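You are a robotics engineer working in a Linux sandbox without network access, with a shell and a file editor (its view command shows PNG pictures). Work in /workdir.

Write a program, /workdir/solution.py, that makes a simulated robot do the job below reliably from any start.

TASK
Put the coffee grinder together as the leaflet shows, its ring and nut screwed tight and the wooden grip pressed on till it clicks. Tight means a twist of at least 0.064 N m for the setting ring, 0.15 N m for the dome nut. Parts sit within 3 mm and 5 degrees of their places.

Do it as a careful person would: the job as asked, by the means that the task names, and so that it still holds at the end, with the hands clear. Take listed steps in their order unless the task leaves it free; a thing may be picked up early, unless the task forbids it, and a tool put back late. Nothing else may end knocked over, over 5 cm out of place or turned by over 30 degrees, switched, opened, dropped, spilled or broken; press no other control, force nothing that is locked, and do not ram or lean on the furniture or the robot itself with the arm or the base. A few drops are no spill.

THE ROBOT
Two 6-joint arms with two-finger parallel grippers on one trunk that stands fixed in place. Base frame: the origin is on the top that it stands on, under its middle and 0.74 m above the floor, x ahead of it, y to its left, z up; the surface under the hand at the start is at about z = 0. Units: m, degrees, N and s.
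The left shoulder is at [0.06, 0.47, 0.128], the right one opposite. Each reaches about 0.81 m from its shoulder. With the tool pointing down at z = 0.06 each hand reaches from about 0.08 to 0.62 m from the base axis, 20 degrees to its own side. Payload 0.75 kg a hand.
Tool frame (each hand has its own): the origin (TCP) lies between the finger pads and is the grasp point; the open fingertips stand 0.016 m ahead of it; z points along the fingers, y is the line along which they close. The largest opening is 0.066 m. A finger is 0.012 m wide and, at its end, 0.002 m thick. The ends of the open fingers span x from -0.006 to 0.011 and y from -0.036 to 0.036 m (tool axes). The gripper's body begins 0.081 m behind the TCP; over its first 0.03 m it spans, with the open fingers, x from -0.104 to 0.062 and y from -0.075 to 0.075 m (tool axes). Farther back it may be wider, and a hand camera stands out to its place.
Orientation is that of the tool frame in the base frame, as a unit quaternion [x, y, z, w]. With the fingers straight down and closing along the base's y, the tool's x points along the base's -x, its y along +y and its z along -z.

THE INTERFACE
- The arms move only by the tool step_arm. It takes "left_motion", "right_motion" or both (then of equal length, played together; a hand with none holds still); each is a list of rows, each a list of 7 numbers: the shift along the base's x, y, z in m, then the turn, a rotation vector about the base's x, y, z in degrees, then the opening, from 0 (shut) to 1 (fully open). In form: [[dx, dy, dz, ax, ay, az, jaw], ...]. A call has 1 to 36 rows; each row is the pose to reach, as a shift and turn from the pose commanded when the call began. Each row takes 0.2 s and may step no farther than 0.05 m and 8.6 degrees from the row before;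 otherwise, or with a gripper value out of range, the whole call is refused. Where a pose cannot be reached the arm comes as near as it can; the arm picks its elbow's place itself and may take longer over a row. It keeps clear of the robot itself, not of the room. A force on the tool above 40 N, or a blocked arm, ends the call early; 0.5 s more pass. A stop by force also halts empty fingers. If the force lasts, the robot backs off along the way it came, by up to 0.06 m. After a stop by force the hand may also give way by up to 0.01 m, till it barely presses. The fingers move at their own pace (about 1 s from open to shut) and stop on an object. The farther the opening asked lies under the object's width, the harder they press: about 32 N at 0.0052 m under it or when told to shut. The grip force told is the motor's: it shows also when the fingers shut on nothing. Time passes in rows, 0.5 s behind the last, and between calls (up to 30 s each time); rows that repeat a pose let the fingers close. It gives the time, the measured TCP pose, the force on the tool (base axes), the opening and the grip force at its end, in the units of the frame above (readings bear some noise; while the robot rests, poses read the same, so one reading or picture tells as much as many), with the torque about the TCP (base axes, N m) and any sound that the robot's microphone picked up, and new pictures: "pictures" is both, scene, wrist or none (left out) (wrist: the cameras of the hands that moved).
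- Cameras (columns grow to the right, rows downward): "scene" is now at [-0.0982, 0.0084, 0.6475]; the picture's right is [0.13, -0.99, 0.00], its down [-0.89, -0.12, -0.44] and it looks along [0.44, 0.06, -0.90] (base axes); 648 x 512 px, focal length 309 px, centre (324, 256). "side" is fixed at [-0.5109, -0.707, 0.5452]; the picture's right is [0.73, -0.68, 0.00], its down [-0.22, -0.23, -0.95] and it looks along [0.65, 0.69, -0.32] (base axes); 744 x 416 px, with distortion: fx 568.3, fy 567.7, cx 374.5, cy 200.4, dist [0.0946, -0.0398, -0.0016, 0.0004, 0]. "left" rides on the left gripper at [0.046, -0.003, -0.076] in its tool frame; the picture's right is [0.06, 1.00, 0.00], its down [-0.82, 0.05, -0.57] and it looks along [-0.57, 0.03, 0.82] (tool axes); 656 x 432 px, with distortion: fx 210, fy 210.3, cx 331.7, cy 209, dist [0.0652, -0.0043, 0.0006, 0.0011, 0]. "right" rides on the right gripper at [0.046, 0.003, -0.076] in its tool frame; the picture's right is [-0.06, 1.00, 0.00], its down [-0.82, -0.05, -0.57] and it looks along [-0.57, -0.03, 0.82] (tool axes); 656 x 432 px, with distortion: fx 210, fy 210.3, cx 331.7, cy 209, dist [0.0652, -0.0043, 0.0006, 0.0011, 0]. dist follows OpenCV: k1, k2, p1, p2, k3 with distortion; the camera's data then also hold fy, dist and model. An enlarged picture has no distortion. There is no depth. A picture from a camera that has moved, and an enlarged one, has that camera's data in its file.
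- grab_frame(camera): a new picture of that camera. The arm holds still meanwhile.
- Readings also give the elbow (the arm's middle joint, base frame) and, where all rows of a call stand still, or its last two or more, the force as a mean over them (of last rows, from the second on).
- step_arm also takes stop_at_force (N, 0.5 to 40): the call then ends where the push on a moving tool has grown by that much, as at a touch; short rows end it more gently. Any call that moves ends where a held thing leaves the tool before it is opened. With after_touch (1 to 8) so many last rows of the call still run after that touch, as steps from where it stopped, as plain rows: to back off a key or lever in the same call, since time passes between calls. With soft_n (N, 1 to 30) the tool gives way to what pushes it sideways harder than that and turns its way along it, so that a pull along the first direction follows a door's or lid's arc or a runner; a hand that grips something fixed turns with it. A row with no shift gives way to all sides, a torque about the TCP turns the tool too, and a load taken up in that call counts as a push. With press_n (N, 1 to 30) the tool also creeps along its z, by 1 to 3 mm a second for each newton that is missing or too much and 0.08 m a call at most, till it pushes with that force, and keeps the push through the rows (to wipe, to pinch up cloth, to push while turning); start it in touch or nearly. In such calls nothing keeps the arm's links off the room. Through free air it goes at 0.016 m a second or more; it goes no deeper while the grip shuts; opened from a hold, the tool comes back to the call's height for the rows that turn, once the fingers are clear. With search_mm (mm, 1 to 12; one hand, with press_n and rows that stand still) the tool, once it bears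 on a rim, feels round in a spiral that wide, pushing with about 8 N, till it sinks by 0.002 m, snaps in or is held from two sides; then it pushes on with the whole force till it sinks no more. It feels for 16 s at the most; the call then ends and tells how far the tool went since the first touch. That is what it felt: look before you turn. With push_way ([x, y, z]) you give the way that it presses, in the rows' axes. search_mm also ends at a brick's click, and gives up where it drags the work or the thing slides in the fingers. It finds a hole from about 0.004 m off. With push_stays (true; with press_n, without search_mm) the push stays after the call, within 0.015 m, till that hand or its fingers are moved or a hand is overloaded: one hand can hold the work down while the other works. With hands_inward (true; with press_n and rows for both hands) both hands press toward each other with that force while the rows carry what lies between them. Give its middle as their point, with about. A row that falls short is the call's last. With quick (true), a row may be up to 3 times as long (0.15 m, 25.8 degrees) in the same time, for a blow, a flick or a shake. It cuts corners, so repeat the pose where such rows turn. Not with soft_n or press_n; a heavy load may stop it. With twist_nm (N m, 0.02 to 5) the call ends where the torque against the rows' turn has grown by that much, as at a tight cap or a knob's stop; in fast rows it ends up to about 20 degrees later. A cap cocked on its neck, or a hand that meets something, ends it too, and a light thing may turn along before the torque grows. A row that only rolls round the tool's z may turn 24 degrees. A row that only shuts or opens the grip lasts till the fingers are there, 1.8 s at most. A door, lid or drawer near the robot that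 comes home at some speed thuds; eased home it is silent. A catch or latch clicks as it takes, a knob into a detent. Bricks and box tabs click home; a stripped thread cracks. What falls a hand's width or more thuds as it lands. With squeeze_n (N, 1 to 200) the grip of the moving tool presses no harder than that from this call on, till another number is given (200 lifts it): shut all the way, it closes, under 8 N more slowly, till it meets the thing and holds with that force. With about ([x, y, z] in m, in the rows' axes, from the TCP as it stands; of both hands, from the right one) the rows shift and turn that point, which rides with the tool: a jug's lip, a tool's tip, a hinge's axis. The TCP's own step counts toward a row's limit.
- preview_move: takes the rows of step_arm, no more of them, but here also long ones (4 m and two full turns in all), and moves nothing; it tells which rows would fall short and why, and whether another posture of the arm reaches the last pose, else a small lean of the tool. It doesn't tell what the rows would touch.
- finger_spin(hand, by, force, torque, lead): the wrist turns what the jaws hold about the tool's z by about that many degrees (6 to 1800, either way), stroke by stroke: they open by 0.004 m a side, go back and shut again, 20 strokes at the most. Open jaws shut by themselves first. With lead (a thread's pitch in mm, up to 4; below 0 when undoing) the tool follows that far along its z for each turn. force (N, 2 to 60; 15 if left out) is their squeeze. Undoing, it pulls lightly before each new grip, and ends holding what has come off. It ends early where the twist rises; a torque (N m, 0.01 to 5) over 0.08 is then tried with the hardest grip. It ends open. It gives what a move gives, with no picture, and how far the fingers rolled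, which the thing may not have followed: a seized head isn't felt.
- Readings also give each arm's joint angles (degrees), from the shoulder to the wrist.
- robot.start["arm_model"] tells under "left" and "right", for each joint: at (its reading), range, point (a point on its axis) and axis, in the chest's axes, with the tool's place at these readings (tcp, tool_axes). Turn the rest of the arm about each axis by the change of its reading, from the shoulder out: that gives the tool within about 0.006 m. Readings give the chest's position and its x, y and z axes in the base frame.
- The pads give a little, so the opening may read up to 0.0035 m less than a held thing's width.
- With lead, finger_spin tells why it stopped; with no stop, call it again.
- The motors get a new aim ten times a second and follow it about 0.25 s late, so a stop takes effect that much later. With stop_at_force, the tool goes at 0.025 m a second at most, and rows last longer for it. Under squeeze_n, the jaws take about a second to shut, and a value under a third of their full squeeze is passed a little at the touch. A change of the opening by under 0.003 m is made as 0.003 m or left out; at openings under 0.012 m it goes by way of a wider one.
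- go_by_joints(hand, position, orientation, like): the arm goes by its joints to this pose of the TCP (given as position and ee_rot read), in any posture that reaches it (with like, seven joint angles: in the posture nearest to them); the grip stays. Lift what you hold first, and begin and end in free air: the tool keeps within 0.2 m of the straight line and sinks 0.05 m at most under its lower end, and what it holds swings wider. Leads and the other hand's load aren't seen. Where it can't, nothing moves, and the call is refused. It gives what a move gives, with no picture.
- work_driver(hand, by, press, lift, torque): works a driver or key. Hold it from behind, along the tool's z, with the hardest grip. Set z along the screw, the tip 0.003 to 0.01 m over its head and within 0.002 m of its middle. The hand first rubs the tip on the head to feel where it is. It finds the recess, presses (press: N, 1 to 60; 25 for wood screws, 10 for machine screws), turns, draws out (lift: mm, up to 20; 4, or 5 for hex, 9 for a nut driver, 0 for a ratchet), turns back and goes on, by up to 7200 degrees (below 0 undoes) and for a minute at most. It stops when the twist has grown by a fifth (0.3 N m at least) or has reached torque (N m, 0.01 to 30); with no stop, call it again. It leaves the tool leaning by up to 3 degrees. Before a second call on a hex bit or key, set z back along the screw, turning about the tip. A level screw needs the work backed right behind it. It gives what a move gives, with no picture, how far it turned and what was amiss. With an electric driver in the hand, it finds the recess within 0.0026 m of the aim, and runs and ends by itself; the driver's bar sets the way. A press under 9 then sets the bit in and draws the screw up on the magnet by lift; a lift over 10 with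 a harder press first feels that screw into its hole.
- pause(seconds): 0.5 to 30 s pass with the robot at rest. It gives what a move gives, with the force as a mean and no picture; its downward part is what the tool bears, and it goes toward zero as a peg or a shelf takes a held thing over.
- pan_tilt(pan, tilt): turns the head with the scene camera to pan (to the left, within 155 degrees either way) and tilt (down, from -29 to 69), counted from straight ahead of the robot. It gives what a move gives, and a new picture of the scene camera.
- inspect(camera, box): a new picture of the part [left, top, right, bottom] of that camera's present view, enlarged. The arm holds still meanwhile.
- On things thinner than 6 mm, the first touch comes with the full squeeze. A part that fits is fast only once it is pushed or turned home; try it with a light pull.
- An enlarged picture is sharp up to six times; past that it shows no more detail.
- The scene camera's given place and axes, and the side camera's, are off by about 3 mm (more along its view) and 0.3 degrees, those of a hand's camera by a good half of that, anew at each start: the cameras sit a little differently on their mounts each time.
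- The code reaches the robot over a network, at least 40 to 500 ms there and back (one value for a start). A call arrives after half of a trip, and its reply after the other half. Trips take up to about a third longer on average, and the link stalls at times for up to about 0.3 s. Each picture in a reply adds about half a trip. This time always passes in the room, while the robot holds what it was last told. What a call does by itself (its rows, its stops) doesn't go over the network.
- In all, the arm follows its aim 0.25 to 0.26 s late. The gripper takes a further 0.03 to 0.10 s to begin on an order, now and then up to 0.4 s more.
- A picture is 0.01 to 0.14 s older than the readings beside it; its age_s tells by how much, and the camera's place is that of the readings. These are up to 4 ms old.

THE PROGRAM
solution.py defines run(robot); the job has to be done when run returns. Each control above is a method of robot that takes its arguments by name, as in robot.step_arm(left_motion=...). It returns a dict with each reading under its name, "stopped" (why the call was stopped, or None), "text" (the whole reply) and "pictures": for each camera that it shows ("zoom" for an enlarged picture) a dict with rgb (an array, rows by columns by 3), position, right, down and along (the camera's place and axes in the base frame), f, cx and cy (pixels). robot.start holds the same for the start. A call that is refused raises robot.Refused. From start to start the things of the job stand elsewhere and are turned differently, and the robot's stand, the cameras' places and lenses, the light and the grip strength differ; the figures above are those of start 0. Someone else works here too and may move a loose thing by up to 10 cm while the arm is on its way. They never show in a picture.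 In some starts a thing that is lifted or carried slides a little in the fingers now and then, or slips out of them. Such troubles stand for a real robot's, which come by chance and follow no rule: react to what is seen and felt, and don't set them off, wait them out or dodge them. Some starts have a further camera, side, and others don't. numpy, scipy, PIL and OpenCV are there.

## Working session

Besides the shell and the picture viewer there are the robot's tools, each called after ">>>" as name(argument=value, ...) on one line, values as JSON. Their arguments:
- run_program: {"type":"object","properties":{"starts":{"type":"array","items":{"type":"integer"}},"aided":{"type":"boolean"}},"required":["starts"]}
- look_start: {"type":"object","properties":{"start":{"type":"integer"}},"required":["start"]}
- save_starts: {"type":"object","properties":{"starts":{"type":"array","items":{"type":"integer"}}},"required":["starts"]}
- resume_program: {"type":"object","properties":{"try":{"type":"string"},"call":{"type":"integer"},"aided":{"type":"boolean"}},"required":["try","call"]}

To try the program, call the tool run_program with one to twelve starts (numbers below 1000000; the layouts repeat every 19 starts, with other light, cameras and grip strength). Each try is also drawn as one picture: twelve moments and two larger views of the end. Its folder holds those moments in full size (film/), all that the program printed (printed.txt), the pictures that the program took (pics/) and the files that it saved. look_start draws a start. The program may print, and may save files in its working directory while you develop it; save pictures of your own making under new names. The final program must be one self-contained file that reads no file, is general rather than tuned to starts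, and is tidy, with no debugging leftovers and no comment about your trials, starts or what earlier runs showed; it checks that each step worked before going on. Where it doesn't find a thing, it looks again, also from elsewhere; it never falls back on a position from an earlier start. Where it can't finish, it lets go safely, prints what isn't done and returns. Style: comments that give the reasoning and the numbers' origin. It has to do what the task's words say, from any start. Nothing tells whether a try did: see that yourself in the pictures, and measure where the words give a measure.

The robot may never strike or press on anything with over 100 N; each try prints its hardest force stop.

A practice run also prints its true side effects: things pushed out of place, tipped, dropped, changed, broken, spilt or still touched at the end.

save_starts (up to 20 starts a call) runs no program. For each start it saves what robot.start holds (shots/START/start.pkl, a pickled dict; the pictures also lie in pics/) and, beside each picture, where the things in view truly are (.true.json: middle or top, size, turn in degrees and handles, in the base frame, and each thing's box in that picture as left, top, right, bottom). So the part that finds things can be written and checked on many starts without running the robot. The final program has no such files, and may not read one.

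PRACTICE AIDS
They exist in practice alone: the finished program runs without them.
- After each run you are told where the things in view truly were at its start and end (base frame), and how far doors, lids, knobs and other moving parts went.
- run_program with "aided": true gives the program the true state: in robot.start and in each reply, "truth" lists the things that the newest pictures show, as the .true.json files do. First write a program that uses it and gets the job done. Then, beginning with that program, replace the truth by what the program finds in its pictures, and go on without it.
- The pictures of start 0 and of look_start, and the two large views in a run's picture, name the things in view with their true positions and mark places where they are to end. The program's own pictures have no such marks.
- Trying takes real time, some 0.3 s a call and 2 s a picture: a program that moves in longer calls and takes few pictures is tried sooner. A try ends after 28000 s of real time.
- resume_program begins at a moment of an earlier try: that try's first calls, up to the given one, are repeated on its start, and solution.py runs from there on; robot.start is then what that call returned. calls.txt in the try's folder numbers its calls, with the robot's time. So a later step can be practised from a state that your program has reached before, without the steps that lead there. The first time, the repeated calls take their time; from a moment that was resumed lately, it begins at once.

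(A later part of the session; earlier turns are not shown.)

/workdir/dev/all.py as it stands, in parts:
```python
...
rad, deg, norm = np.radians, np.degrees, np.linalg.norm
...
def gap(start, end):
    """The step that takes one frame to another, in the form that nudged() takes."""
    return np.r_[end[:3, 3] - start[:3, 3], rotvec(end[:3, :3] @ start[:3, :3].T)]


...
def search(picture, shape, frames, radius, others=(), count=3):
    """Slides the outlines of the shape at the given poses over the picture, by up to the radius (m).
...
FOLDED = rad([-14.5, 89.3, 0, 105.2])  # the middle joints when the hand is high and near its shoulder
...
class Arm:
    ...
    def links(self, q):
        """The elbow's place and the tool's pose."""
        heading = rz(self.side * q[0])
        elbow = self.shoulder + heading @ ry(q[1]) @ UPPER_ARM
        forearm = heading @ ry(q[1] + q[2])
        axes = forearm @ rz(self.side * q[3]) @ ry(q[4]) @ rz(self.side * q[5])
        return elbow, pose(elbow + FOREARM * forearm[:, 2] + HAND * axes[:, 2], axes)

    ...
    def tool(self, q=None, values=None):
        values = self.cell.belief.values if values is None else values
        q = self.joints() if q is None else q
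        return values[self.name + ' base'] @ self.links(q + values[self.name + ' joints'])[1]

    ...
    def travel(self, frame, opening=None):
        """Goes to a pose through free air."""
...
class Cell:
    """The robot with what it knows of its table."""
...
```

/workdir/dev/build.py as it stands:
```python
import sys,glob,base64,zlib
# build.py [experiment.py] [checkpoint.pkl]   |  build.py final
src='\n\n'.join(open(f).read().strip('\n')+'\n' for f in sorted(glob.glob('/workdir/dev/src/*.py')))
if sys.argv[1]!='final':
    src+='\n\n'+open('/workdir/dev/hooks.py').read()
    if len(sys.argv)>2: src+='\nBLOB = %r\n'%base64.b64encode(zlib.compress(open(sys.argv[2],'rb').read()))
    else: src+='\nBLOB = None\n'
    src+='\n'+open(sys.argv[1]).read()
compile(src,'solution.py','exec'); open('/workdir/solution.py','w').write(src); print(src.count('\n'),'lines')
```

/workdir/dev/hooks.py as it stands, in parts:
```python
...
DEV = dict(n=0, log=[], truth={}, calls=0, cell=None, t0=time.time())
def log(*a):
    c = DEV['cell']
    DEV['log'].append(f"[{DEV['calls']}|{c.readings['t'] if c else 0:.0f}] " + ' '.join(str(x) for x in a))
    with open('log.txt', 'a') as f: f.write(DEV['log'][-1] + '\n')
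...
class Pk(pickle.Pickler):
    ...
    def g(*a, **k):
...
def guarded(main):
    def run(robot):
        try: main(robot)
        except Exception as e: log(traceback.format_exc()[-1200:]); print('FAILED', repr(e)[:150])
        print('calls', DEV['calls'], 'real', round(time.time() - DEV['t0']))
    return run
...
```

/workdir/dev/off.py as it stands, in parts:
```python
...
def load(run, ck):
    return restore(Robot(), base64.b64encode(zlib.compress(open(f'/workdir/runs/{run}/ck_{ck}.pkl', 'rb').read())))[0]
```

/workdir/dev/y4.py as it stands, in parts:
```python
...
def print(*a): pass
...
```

View /workdir/pics/a.png

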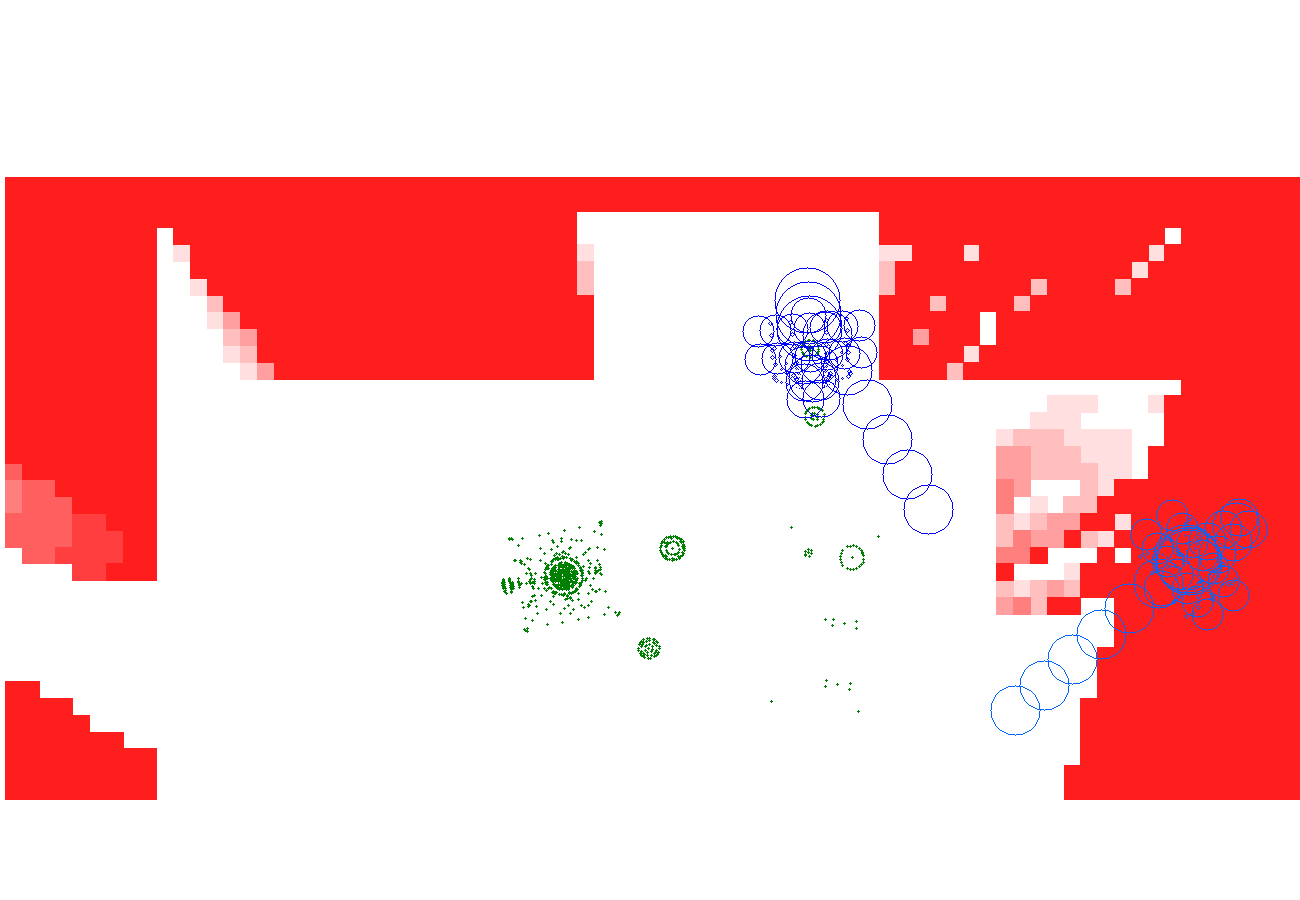

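```bash
cd /workdir/dev; cat y5.py; grep -n "robot's body" -B3 -A3 /workdir/runs/031_start89/log.txt | cut -c1-330 | head -50; python3 -c "
import pickle
s=pickle.load(open('/workdir/shots/0/start.pkl','rb'))
for j in s['arm_model']['left']['joints'] if 'joints' in s['arm_model']['left'] else [s['arm_model']['left']]: print(j)
"
```

```text
def main(robot):
    cell = Cell(robot); DEV['cell'] = cell; L = cell.left
    rng = np.random.default_rng(int(abs(robot.start['left_position'][0]) * 1e5))
    cell.right.travel(cell.right.tool(np.r_[rad(-50), FOLDED, 0]))
    out = []
    def ok(f): q = L.solve(f); return np.all((q > LOWEST) & (q < HIGHEST + rad([0, 0, 6, 0, 0, 0])))
    for it in range(14):
        mast = it >= 11
        while True:
            hd = rad(rng.uniform(-76, 95)); roll = rad(rng.uniform(-150, 150))
            if mast: hd = rad(rng.uniform(-75, -55))
            base = on_axis(L, L.shoulder * (1, 1, 0) + rz(hd) @ (0.42 if mast else 0.28, 0, 0.16), roll)
            if ok(base) and base[1, 3] < 0.74: break
        L.opening = float(rng.choice([0.066, 0.066, 0.04, 0.02]))
        try: L.travel(base)
        except Trouble as t: log('T', t); continue
        facing0 = bearing(-base[:3, 0])
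        for k in range(26):
            lean = rad(rng.choice([0, 0, 15, -15, 30, -30, 45, -45])); facing = facing0 + rad(rng.uniform(-35, 35)); z = rng.choice([0.01, 0.02, 0.03, 0.06, 0.1, 0.16, 0.22])
            h = hd + rad(rng.uniform(-12, 12))
            if mast:
                b = rad(rng.uniform(0, 40)); frames = [hand_at(rz(b) @ (r, 0, z), facing, lean) for r in [0.24] + list(np.arange(0.22, 0.02, -0.006))]
            else: frames = [hand_at(L.shoulder * (1, 1, 0) + rz(h) @ (r, 0, z), facing, lean) for r in [0.3] + list(np.arange(0.275, 0.07, -0.006))]
            frames = list(itertools.takewhile(ok, frames))[:36]
            if len(frames) < 3: continue
            rows = [[*g[:3].tolist(), *deg(g[3:]).tolist(), L.opening / WIDEST] for g in (gap(L.command, f) for f in frames)]
            try: t = robot.preview_move(left_motion=rows)['text']
            except robot.Refused as e: t = 'REFUSED ' + str(e)
            out.append(dict(frames=frames, text=t, opening=L.opening, mast=mast))
        pickle.dump(out, open('prev.pkl', 'wb'))
run = guarded(main)
103-[64|70] -- look_closely
104-[64|70]    place [ 48. 827.  12.] {ring burr}
105-[66|80]   move r n=29 at [ 225.8 -684.1  301.9] miss [-0.8  0.   2.6] [-0.5 -0.2  0.1] F [1.3, -1.4, 3.7] w 66.0
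106:[67|81]   >> step_arm None left hand out of reach, approached as far as the arm can: row 3 (row 3: the arm would meet the robot's body; short by 0.004 m and 0.0 degrees)
107-[67|81]   move l n=10 at [195.4 745.3 223.8] miss [149.  -29.3 141.3] [ -0.2  -1.9 -20.8] F [0.1, -0.5, 2.8] w 66.0
108-[67|81] TROUBLE the left hand was stopped on its way
109-[67|81] -- look_closely
110-[67|81]    place [  8. 828.  12.] {ring burr}
111:[69|83]   >> step_arm None left hand out of reach, approached as far as the arm can: row 1 (row 1: the arm would meet the robot's body; short by 0.035 m and 7.0 degrees)
112-[69|83]   move l n=9 at [194.8 746.9 223.2] miss [165.3 -33.9 140.9] [ -0.8  -1.  -50.3] F [0.6, 1.0, 1.5] w 66.0
113-[69|83] TROUBLE the left hand was stopped on its way
114-[69|83] -- look_closely
--
208-[147|216] -- put_on ring burr
209-[147|216] -- close_on left hand ring burr
210-[147|216]    grasp lean 0 facing 88
211:[148|222]   >> step_arm None left hand out of reach, approached as far as the arm can: row 21 (row 21: the arm would meet the robot's body; short by 0.012 m and 2.0 degrees)
212-[148|222]   move l n=30 at [183.8 708.6 305.1] miss [ 65.7  93.7 246.7] [-0.9 -2.8 -0.8] F [1.2, 3.0, 2.4] w 61.9
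213-[148|222] TROUBLE the left hand was stopped on its way
214-[148|222] -- back_off
--
228-[163|226]   fit scene spring 0.86 chi 0 sd 0.9 d [-0.  0. -0.] [-0.  -0.3 -0.5] f0163_8_s_spring.jpg
229-[174|226] -- look_closely
230-[174|226]    place [ 18. 815.  23.] {ring burr}
231:[175|242]   >> step_arm None left hand out of reach, approached as far as the arm can: row 4 (row 4: the arm would meet the robot's body; short by 0.027 m and 5.0 degrees)
232-[175|242]   move l n=11 at [190.4 737.7 225.6] miss [151.1 -30.9 132.3] [ -1.2  -1.5 -40.2] F [0.6, 0.1, 2.6] w 66.0
233-[175|242] TROUBLE the left hand was stopped on its way
234-[175|242] -- look_closely
--
248-[179|248] -- put_on ring burr
249-[179|248] -- close_on left hand ring burr
250-[179|248]    grasp lean 0 facing 47
251:[181|256]   >> step_arm None left hand out of reach, approached as far as the arm can: row 1 (row 1: the arm would meet the robot's body; short by 0.003 m and 6.0 degrees)
252-[181|256]   move l n=34 at [182.9 713.  299. ] miss [ 63.6  98.8 240.4] [-1.7 -2.8 24.1] F [0.4, -1.1, -1.4] w 61.9
253-[181|256] TROUBLE the left hand was stopped on its way
254-[181|256] -- back_off
--
270-[203|260]   fit scene ring burr 0.63 chi 1 sd 2.9 d [0.7 0.6 0.3] [-4.7 11.9 -5.8] f0203_9_s_burr.jpg
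271-[207|260] -- look_closely
272-[207|260]    place [ 20. 815.  23.] {ring burr}
273:[208|277]   >> step_arm None left hand out of reach, approached as far as the arm can: row 4 (row 4: the arm would meet the robot's body; short by 0.026 m and 5.0 degrees)
274-[208|277]   move l n=11 at [190.9 739.3 225.4] miss [149.6 -29.2 132.2] [ -1.4  -1.4 -39.9] F [-0.1, -0.1, 2.6] w 66.0
275-[208|277] TROUBLE the left hand was stopped on its way
276-[208|277] -- look_closely
--
290-[212|282] -- put_on ring burr
291-[212|282] -- close_on left hand ring burr
292-[212|282]    grasp lean -15 facing 78
293:[213|289]   >> step_arm None left hand out of reach, approached as far as the arm can: row 17 (row 17: the arm would meet the robot's body; short by 0.007 m and 9.0 degrees)
294-[213|289]   move l n=29 at [184.7 712.1 299.7] miss [ 65.1  94.3 242.5] [14.  -2.5 32.7] F [0.7, -0.1, 1.6] w 61.9
{'at': [49.46, 3.95, 0.0, 70.76, -0.04, 105.86, 49.36], 'range': [[-175.0, 175.0], [-104.0, 70.0], [0.0, 0.0], [2.0, 178.0], [-175.0, 175.0], [-105.0, 126.0], [-175.0, 175.0]], 'point': [[0.06, 0.47, -0.048], [0.06, 0.47, 0.0], [0.06, 0.47, 0.0], [0.112, 0.4092, 0.2952], [0.2374, 0.2625, 0.348], [0.3001, 0.1892, 0.3743], [0.2995, 0.1901, 0.2696]], 'axis': [[0.0, 0.0, -1.0], [0.7599, 0.65, 0.0], [0.0, 0.0, 0.0], [0.7599, 0.65, 0.0], [-0.627, 0.733, -0.2638], [0.7598, 0.6501, 0.0006], [0.006, -0.0079, 1.0]], 'slides': [False, False, False, False, False, False, False], 'tcp': [0.299, 0.1908, 0.1746], 'tool_axes': [[-1.0, 0.0007, 0.0052], [0.0008, 1.0, 0.0079], [-0.0052, 0.0079, -1.0]]}
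```

```bash
cd /workdir/dev; cat > y6.py <<'EOF'
import re
def main(robot):
    cell = Cell(robot); DEV['cell'] = cell
    for a in cell.arms: a.travel(a.tool(np.r_[rad(-50), FOLDED, 0]))
    for a in cell.arms:
        for q1 in (-30, -15, 0, 15, 30, 50):
            line = []
            for q2 in (50, 70, 90, 110, 130, 150):
                q4 = np.clip(180 - q1 - q2, 10, 118)
                qs = [rad([q0, q1, q2, 0, q4, 0]) for q0 in [-45] + list(range(-52, -112, -2))]
                frames = [a.links(q)[1] for q in qs]
                if frames[0][2, 3] < 0.02: line.append('   .'); continue
                rows = [[*g[:3].tolist(), *deg(g[3:]).tolist(), 1.0] for g in (gap(a.command, f) for f in frames)]
                try: t = robot.preview_move(**{a.name + '_motion': rows})['text']
                except robot.Refused as e: t = 'REFUSED ' + str(e)
                m = re.search(r'row (\d+)', t)
                line.append(f"{deg(qs[int(m.group(1)) - 1][0]):4.0f}" if m else '  ok' if 'every' in t else ' ref')
                log(a.name, q1, q2, (frames[0][:3, 3] * 1000).round(), t[:300])
            print(a.name, q1, *line)
run = guarded(main)
EOF
python3 build.py y6.py
```

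```text
2666 lines
```

>>> run_program(starts=[13], aided=true)

```text
start 13: the program ran to its end; ended at 12 s after 52 calls; force stops 0; side effects: none; picture: runs/032_start13/film.png
truly, at the start (base frame, m): grinder body middle [0.327, 0.197, 0.049], turned 119.0 degrees; grounds drawer middle [0.107, 0.32, 0.02], turned 96.0 degrees; ring burr middle [0.118, 0.615, 0.012], turned -133.0 degrees; burr shaft middle [0.324, -0.034, 0.075], turned -97.0 degrees; spring middle [0.478, 0.202, 0.012], turned 36.0 degrees; copper hopper middle [0.343, 0.559, 0.03], turned 107.0 degrees; star washer middle [0.271, 0.028, 0.02], turned -97.0 degrees; spacer middle [0.101, 0.246, 0.007], turned -158.0 degrees; crank middle [0.467, 0.004, 0.013], turned -167.0 degrees; setting ring middle [0.272, 0.381, 0.007], turned -62.0 degrees; dome nut middle [0.299, -0.12, 0.01], turned -27.0 degrees; wooden grip middle [0.291, -0.174, 0.018], turned 72.0 degrees; amber pane middle [0.285, -0.343, 0.046], turned -90.0 degrees; grinder leaflet middle [0.553, 0.496, 0.133], turned -89.0 degrees; blue pane middle [0.37, -0.343, 0.046], turned -90.0 degrees; tulip pane middle [0.2, -0.343, 0.046], turned -90.0 degrees
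truly, at the end (base frame, m): grinder body middle [0.327, 0.197, 0.049], turned 119.0 degrees; grounds drawer middle [0.107, 0.32, 0.02], turned 96.0 degrees; burr shaft middle [0.324, -0.034, 0.075], turned -97.0 degrees; spring middle [0.478, 0.202, 0.012], turned 36.0 degrees; copper hopper middle [0.343, 0.559, 0.03], turned 107.0 degrees; star washer middle [0.271, 0.028, 0.02], turned -97.0 degrees; spacer middle [0.101, 0.246, 0.007], turned -158.0 degrees; crank middle [0.467, 0.004, 0.013], turned -167.0 degrees; setting ring middle [0.272, 0.381, 0.007], turned -62.0 degrees; dome nut middle [0.299, -0.12, 0.01], turned -27.0 degrees; wooden grip middle [0.291, -0.174, 0.018], turned 72.0 degrees; grinder leaflet middle [0.553, 0.496, 0.133], turned -89.0 degrees; tulip pane middle [0.2, -0.343, 0.046], turned -90.0 degrees; amber pane middle [0.285, -0.343, 0.046], turned -90.0 degrees
left -30  -72  -68  -68  -68  -68  -68
left -15  -68  -68  -68  -68  -68  -68
left 0  -68  -68  -68  -68  -68    .
left 15  -68  -68  -66  -66    .    .
left 30  -66  -66    .    .    .    .
left 50  -66    .    .    .    .    .
right -30  -72  -68  -68  -68  -68  -68
right -15  -68  -68  -68  -68  -68  -68
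right 0  -68  -68  -68  -68  -68    .
right 15  -68  -68  -68  -66    .    .
right 30  -66  -66    .    .    .    .
right 50  -66    .    .    .    .    .
calls 4 real 47
```

```bash
cd /workdir; sed -n '/===== dome nut tight/,/===== wooden grip on/p' runs/031_start96/log.txt | cut -c1-170 | head -120
```

```text
[517|921] ===== dome nut tight
[519|928]   move l n=22 at [228.3 673.3 300.1] miss [-1.9 -3.7  1.7] [ 0.2 -0.4  0.1] F [-0.9, -1.4, -2.2] w 33.2
[521|940]   move r n=38 at [336.1 -36.  168.3] miss [-0.7  1.4 -3. ] [-0.2  0.3  0.2] F [2.7, 2.6, -0.8] w 40.2
[521|940] -- see_crank right hand
[522|940]   fit right crank 0.29 chi 4 sd 1.0 d [-0.1 -0.2 -0.3] [ 2.7 -8.2 -8. ] f0522_5_r_crank.jpg
[523|940]   fit right crank 0.30 chi 2 sd 1.0 d [-0.5 -0.  -0.1] [ 0.4 -7.9 -7.7] f0523_6_r_crank.jpg
[524|940]   fit right crank 0.73 chi 4 sd 1.0 d [-0.1 -1.2 -1. ] [-0.4 -7.9 -8.5] f0524_7_r_crank.jpg
[524|940] crank: believed [280.2  68.1 170.5] yaw -50.3 lean 12.2 | true(524) [287.1  66.1 150. ] yaw -50.0 tilt 12 top 0.199
[525|944]   move r n=5 at [334.3   6.6 158.1] miss [ 2.3 -0.4  2.5] [ 0.1 -0.6 -0.2] F [1.8, 0.9, -0.4] w 40.2
[526|946]   move r n=1 at [330.9   5.2 153.5] miss [-1.1 -1.8 -2.2] [-0.3  0.2 -0.2] F [-2.3, -2.8, -1.2] w 40.2
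[527|947]   move r n=1 at [331.7   6.1 155.1] miss [-0.2 -0.8 -0.6] [0.1 0.  0.1] F [-2.2, -2.2, -0.2] w 40.2
[529|951]   move r n=3 at [332.6   5.9 167.2] miss [-0.  -0.2 -5.3] [-0.7 -0.   0.1] F [-0.7, -1.8, -1.4] w 21.0
[530|952]   move r n=2 at [332.9   6.4 173. ] miss [ 0.2  0.4 -5.1] [-0.3  0.4  0.2] F [1.5, 1.2, -2.6] w 21.0
[530|952] -- screw_down left hand dome nut
[532|961]   move l n=34 at [279.7  65.5 220.5] miss [-1.1  0.2  1.3] [-0.   0.1 -0.2] F [-1.6, 3.6, -2.2] w 36.2
[533|961]   fit left grinder body 0.92 chi 2 sd 0.3 d [-0.2 -0.2  0. ] [0. 0. 0.] f0533_8_l_body.jpg
[534|961]   fit left dome nut 0.32 chi 0 sd 0.4 d [-0.1 -0.  -0. ] [-0.1  0.   0. ] f0534_9_l_nut.jpg
[535|964]   move l n=4 at [281.9  66.  188.2] miss [ 1.5 -0.   0. ] [-0.1 -0.2  0. ] F [0.6, 0.6, -0.9] w 36.2
[536|966]   move l n=1 at [280.2  65.8 187.3] miss [-0.1 -0.2 -0.9] [-0.   0.1  0. ] F [-1.2, 1.5, -2.8] w 36.2
[538|968] -- wind left hand
[540|978]   turn 280 -> 139.7 lag 0.29 T 0.08 F [-0.6, -0.5, 0.3] at [280.8  68.4 186.8] w 23.2 29.6
[540|978]    not tight 140
[543|989]   move l n=35 at [280.5  65.9 188.6] miss [ 0.1 -0.2 -0.6] [ 0.1  0.1 -0.1] F [1.7, -2.5, 1.4] w 35.2
[544|989]   fit left dome nut 0.61 chi 2 sd 0.5 d [ 0.4  0.5 -0.3] [ 0.  -0.1 -0.1] f0544_0_l_nut.jpg
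[545|990]   move l n=1 at [280.6  65.5 185.1] miss [ 1.  -1.3 -2.8] [-0.   0.1 -0. ] F [1.6, -2.5, 0.6] w 35.2
[546|992]   move l n=1 at [280.1  66.7 188.2] miss [ 0.4 -0.1  0.3] [-0.1  0.  -0. ] F [-0.5, 1.5, -1.7] w 35.2
[548|994] -- wind left hand
[550|1005]   turn 280 -> 139.6 lag 0.30 T 0.06 F [1.6, -3.1, 3.5] at [280.2  69.  187.5] w 23.2 28.7
[550|1005]    not tight 140
[553|1016]   move l n=35 at [279.7  66.8 189.2] miss [-0.   0.   0.3] [-0.  -0.1  0.1] F [1.1, -3.1, 0.7] w 35.2
[554|1016]   fit left dome nut 0.61 chi 2 sd 0.5 d [ 0.4  0.6 -0.1] [ 0.1 -0.1 -0.1] f0554_1_l_nut.jpg
[555|1018]   move l n=1 at [280.1  66.2 188.6] miss [ 0.4 -0.8  1.1] [-0.2 -0.2  0. ] F [3.0, -3.7, 3.5] w 35.2
[556|1019]   move l n=1 at [278.8  67.5 186.6] miss [-0.8  0.5 -0.9] [0.1 0.2 0. ] F [2.5, -4.2, 1.1] w 35.2
[557|1021]   move l n=1 at [279.4  67.9 186.6] miss [-0.3  0.8 -0.9] [0.2 0.  0. ] F [1.6, -2.0, 0.6] w 35.2
[559|1023] -- wind left hand
[561|1033]   turn 280 -> 139.5 lag 0.57 T 0.05 F [0.7, -1.7, -0.5] at [280.   69.6 186. ] w 23.2 29.5
[561|1033]    not tight 139
[564|1043]   move l n=35 at [279.   67.7 188.2] miss [-0.6  0.6 -0.3] [0.1 0.1 0. ] F [1.3, -2.4, 0.4] w 35.2
[565|1043]   fit left dome nut 0.61 chi 2 sd 0.5 d [0.2 0.7 0. ] [ 0.2 -0.  -0. ] f0565_2_l_nut.jpg
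[566|1045]   move l n=1 at [280.9  67.4 188.4] miss [1.  0.3 1.3] [-0.1 -0.1 -0. ] F [1.9, -1.9, 0.2] w 35.2
[567|1047]   move l n=1 at [280.6  67.2 188.3] miss [0.7 0.1 1.2] [-0.1 -0.1 -0.1] F [0.9, -2.9, 1.1] w 35.2
[568|1048]   move l n=1 at [280.   66.7 188. ] miss [ 0.1 -0.4  0.9] [ 0.  -0.1 -0.1] F [2.6, -2.2, 1.9] w 35.2
[570|1050] -- wind left hand
[572|1060]   turn 280 -> 139.3 lag 0.38 T 0.05 F [1.8, -3.6, 3.0] at [280.5  68.8 186.9] w 23.2 29.4
[572|1060]    not tight 139
[575|1071]   move l n=35 at [280.6  67.9 188.2] miss [0.7 0.8 0.1] [0.1 0.  0. ] F [-0.3, -0.1, -1.2] w 35.2
[576|1071]   fit left dome nut 0.62 chi 1 sd 0.5 d [0.4 0.2 0. ] [ 0.1 -0.1 -0. ] f0576_3_l_nut.jpg
[577|1073]   move l n=1 at [280.5  67.8 188.3] miss [0.8 0.9 1.9] [0.1 0.  0.1] F [1.3, -2.1, 1.1] w 35.2
[578|1074]   move l n=1 at [279.5  67.  187.8] miss [-0.2  0.1  1.4] [-0.1  0.   0.1] F [1.4, -3.5, 1.5] w 35.2
[579|1076]   move l n=1 at [279.7  67.9 184.5] miss [-0.   1.  -1.9] [ 0.2  0.  -0. ] F [0.4, 0.7, -1.3] w 35.2
[580|1077]   move l n=1 at [279.4  67.8 186.1] miss [-0.3  0.9 -0.3] [0.1 0.1 0.1] F [-2.4, 4.3, -2.7] w 35.2
[581|1079]   move l n=1 at [279.6  66.8 186.6] miss [-0.1 -0.1  0.2] [-0. -0. -0.] F [0.3, 0.4, -0.5] w 35.2
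[583|1081] -- wind left hand
[585|1091]   turn 280 -> 139.7 lag 0.19 T 0.03 F [0.8, -0.7, 1.6] at [280.1  68.8 185.5] w 23.2 28.9
[585|1091]    not tight 140
[588|1102]   move l n=35 at [280.6  66.7 186.8] miss [ 0.9 -0.3 -0.6] [ 0.1 -0.1  0.1] F [0.5, -1.1, 0.7] w 35.2
[589|1102]   fit left dome nut 0.61 chi 2 sd 0.5 d [0.6 0.1 0.1] [ 0.1 -0.1 -0.1] f0589_4_l_nut.jpg
[590|1104]   move l n=1 at [279.5  66.  184.4] miss [-0.  -0.8 -1.2] [-0. -0.  0.] F [1.1, -0.9, -1.5] w 35.2
[591|1105]   move l n=1 at [279.3  66.6 185.1] miss [-0.2 -0.2 -0.5] [0.1 0.1 0. ] F [-1.3, 1.6, -2.9] w 35.2
[593|1107] -- wind left hand
[595|1117]   turn 280 -> 139.5 lag 0.47 T 0.05 F [1.1, -2.2, 0.0] at [280.1  69.1 184.5] w 23.2 29.4
[595|1117]    not tight 140
[598|1127]   move l n=35 at [279.1  66.4 186.8] miss [-0.4 -0.4  0.2] [-0.   0.1 -0.1] F [3.1, -4.2, 1.9] w 35.2
[599|1127]   fit left dome nut 0.62 chi 2 sd 0.5 d [0.4 0.4 0.1] [ 0.1 -0.1 -0. ] f0599_5_l_nut.jpg
[600|1129]   move l n=1 at [279.8  67.6 185.2] miss [0.1 0.5 0.2] [-0.1  0.  -0. ] F [2.2, -3.2, 0.5] w 35.2
[602|1132] -- wind left hand
[604|1143]   turn 280 -> 139.6 lag 0.31 T 0.05 F [-1.2, 1.0, 0.7] at [279.9  70.  184.2] w 23.2 28.9
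[604|1143]    not tight 140
[607|1153]   move l n=36 at [278.5  67.6 186.1] miss [-1.2  0.5  0.1] [-0.  -0.  -0.1] F [0.3, 0.5, -1.5] w 35.2
[608|1153]   fit left dome nut 0.60 chi 2 sd 0.5 d [0.4 0.6 0.1] [ 0.2 -0.1 -0. ] f0608_6_l_nut.jpg
[609|1155]   move l n=1 at [278.8  67.1 186.1] miss [-0.8 -0.1  1.7] [-0.1 -0.1 -0.1] F [-1.5, 2.4, -1.5] w 35.2
[610|1157]   move l n=1 at [280.   66.5 185.1] miss [ 0.3 -0.6  0.7] [-0.3 -0.3 -0. ] F [-0.5, 1.9, -2.1] w 35.2
[612|1159] -- wind left hand
[614|1172]   turn 280 -> 138.9 lag 0.94 T 0.09 F [-1.3, 0.1, -0.1] at [281.   69.4 184.3] w 23.2 29.2
[614|1172]    not tight 139
[617|1182]   move l n=35 at [280.   66.8 184.1] miss [ 0.4 -0.4 -1.3] [ 0.1 -0.1 -0. ] F [1.9, -4.5, 1.7] w 35.2
[618|1182]   fit left dome nut 0.55 chi 5 sd 0.5 d [0.7 0.8 0. ] [ 0.2 -0.1 -0.1] f0618_7_l_nut.jpg
[619|1184]   move l n=1 at [279.9  66.8 184.5] miss [ 0.4 -0.6  0.5] [-0.  -0.2 -0.1] F [-0.4, 0.7, -2.0] w 35.2
[621|1186] -- wind left hand
[622|1188]   >> step_arm stopped in row 3 (left hand): the torque grew by the amount asked; the commanded pose is now the measured one 
[622|1188]   turn 280 -> -131.5 lag -0.00 T -0.07 F [1.3, -2.6, 3.8] at [279.   67.3 184.1] w 23.2 29.3
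[623|1188]   turn 3 -> -129.7 lag 1.18 T 0.07 F [-0.3, 1.9, -0.1] at [279.   67.4 184.1] w 23.2 28.7
[624|1190]   turn 3 -> -126.4 lag 0.86 T 0.06 F [-1.8, 3.7, -0.3] at [279.   67.5 184.2] w 23.2 29.0
[625|1191]   turn 3 -> -123.4 lag 0.89 T 0.12 F [2.0, -4.7, 3.8] at [279.   67.5 184.1] w 23.2 29.1
[626|1192]   turn 3 -> -120.7 lag 1.15 T 0.06 F [-1.3, 1.9, -0.1] at [279.   67.6 184.1] w 23.2 28.9
[627|1193]   turn 3 -> -117.5 lag 1.04 T 0.10 F [-1.7, 2.1, 0.9] at [278.9  67.6 184.2] w 23.2 29.1
[628|1194]   turn 3 -> -114.5 lag 0.95 T 0.14 F [0.4, -2.2, 3.6] at [278.9  67.6 184.1] w 23.2 28.2
[629|1195]   turn 3 -> -111.2 lag 0.74 T 0.13 F [-2.4, 2.2, 1.2] at [278.8  67.6 184.1] w 23.2 29.2
[630|1196]   turn 3 -> -108.5 lag 1.01 T 0.14 F [-0.5, 1.1, -0.1] at [278.8  67.8 184.1] w 23.2 28.6
[631|1197]   turn 3 -> -105.6 lag 1.09 T 0.14 F [-0.6, 1.9, 0.0] at [278.8  67.7 184.1] w 23.2 29.0
[632|1198]   turn 3 -> -102.4 lag 0.90 T 0.17 F [-1.9, 3.2, 0.0] at [278.6  67.9 184. ] w 23.2 29.0
[633|1199]   turn 3 -> -99.7 lag 1.22 T 0.17 F [-3.0, 5.1, -0.3] at [278.6  67.9 184. ] w 23.2 28.9
[634|1200]   turn 3 -> -96.6 lag 1.07 T 0.13 F [-2.5, 2.3, -0.5] at [278.6  68.  184. ] w 23.2 29.1
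[635|1201]   turn 3 -> -93.4 lag 0.89 T 0.18 F [0.5, -0.4, 1.2] at [278.7  68.  184. ] w 23.2 28.5
[636|1202]   turn 3 -> -90.4 lag 0.93 T 0.17 F [-2.5, 4.1, -0.2] at [278.6  68.2 184.1] w 23.2 28.9
[637|1204]   turn 3 -> -87.8 lag 1.33 T 0.17 F [-2.7, 4.8, 0.5] at [278.5  68.2 184.1] w 23.2 29.1
[638|1205]   turn 3 -> -84.4 lag 0.94 T 0.22 F [-3.4, 5.3, -0.3] at [278.5  68.3 184.1] w 23.2 29.0
[639|1206]   turn 3 -> -81.3 lag 0.74 T 0.21 F [-1.2, 0.7, 0.9] at [278.5  68.4 184.1] w 23.2 29.1
[640|1207]   turn 3 -> -78.6 lag 1.06 T 0.20 F [-1.3, 3.0, 0.1] at [278.6  68.7 184.2] w 23.2 28.9
[641|1208]   turn 3 -> -75.1 lag 0.62 T 0.11 F [0.4, 0.0, 0.0] at [278.6  68.8 184.4] w 23.2 28.8
[642|1209]   turn 3 -> -72.9 lag 1.37 T 0.27 F [0.0, -0.4, 1.8] at [278.7  68.7 184.2] w 23.2 28.7
[643|1210]   turn 3 -> -69.7 lag 1.22 T 0.33 F [-1.2, 0.7, 2.3] at [278.5  68.6 184.1] w 23.4 29.3
[644|1211]   turn 3 -> -66.8 lag 1.30 T 0.25 F [-3.7, 5.5, -1.0] at [277.9  68.9 184.3] w 23.6 28.9
[645|1212]   turn 3 -> -63.5 lag 0.98 T 0.29 F [-2.5, 2.9, -0.6] at [277.6  68.7 184.3] w 23.6 28.7
[646|1213]   turn 3 -> -59.1 lag -0.39 T -0.00 F [-6.9, 5.7, 1.5] at [272.6  68.3 184.6] w 17.6 28.6
[647|1214]   turn 3 -> -56.2 lag -0.32 T -0.10 F [-7.5, 8.0, -0.4] at [272.2  68.4 184.7] w 16.6 28.9
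[648|1215]   turn 3 -> -54.6 lag 1.07 T 0.21 F [-7.7, 9.0, -0.8] at [272.2  68.5 184.8] w 16.6 29.2
[649|1216]   turn 3 -> -51.0 lag 0.45 T -0.00 F [-7.7, 7.9, 2.7] at [272.2  68.8 185. ] w 14.8 28.8
[650|1217]   turn 3 -> -47.6 lag 0.09 T 0.00 F [-6.5, 5.4, 5.0] at [271.5  69.2 185.3] w 12.4 29.0
[651|1218]   turn 3 -> -44.7 lag 0.17 T 0.02 F [-7.8, 7.5, 2.1] at [271.4  68.9 185.4] w 11.0 29.2
[652|1220]   >> step_arm stopped in row 4 (left hand): the torque grew by the amount asked; the commanded pose is now the measured one 
[652|1220]   turn 185 -> -34.5 lag -0.00 T -0.01 F [0.4, 1.7, 7.5] at [272.2  72.6 186.1] w 0.0 21.6
[653|1221]   turn 3 -> -32.5 lag 1.05 T 0.04 F [-2.8, 5.9, -1.4] at [271.7  73.  186.1] w 0.0 21.7
[654|1222]   turn 3 -> -29.1 lag 0.62 T 0.03 F [-1.7, 5.7, 3.1] at [271.7  73.1 186.1] w 0.0 21.4
[655|1223]   turn 3 -> -26.5 lag 1.07 T 0.04 F [-1.0, 4.0, 3.3] at [271.9  73.4 186.3] w 0.0 21.1
[656|1224]   turn 3 -> -23.5 lag 1.02 T 0.01 F [-0.7, 4.3, 3.4] at [271.9  73.5 186.3] w 0.0 21.5
[658|1230]   turn 163 -> 139.8 lag 1.20 T 0.08 F [-5.3, 14.4, -1.0] at [272.7  77.4 190.6] w 0.0 21.8
[658|1230]    not tight 140
[662|1243]   move l n=35 at [264.7  56.6 189.4] miss [-14.4 -10.3   4.1] [-1.9  0.9 -2.6] F [-3.9, -11.3, 2.9] w 35.6
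[663|1243]   fit left dome nut 0.14 chi 1 sd 0.5 d [-0.  -0.7  0.3] [-0.1 -0.  -0. ] f0663_8_l_nut.jpg
```

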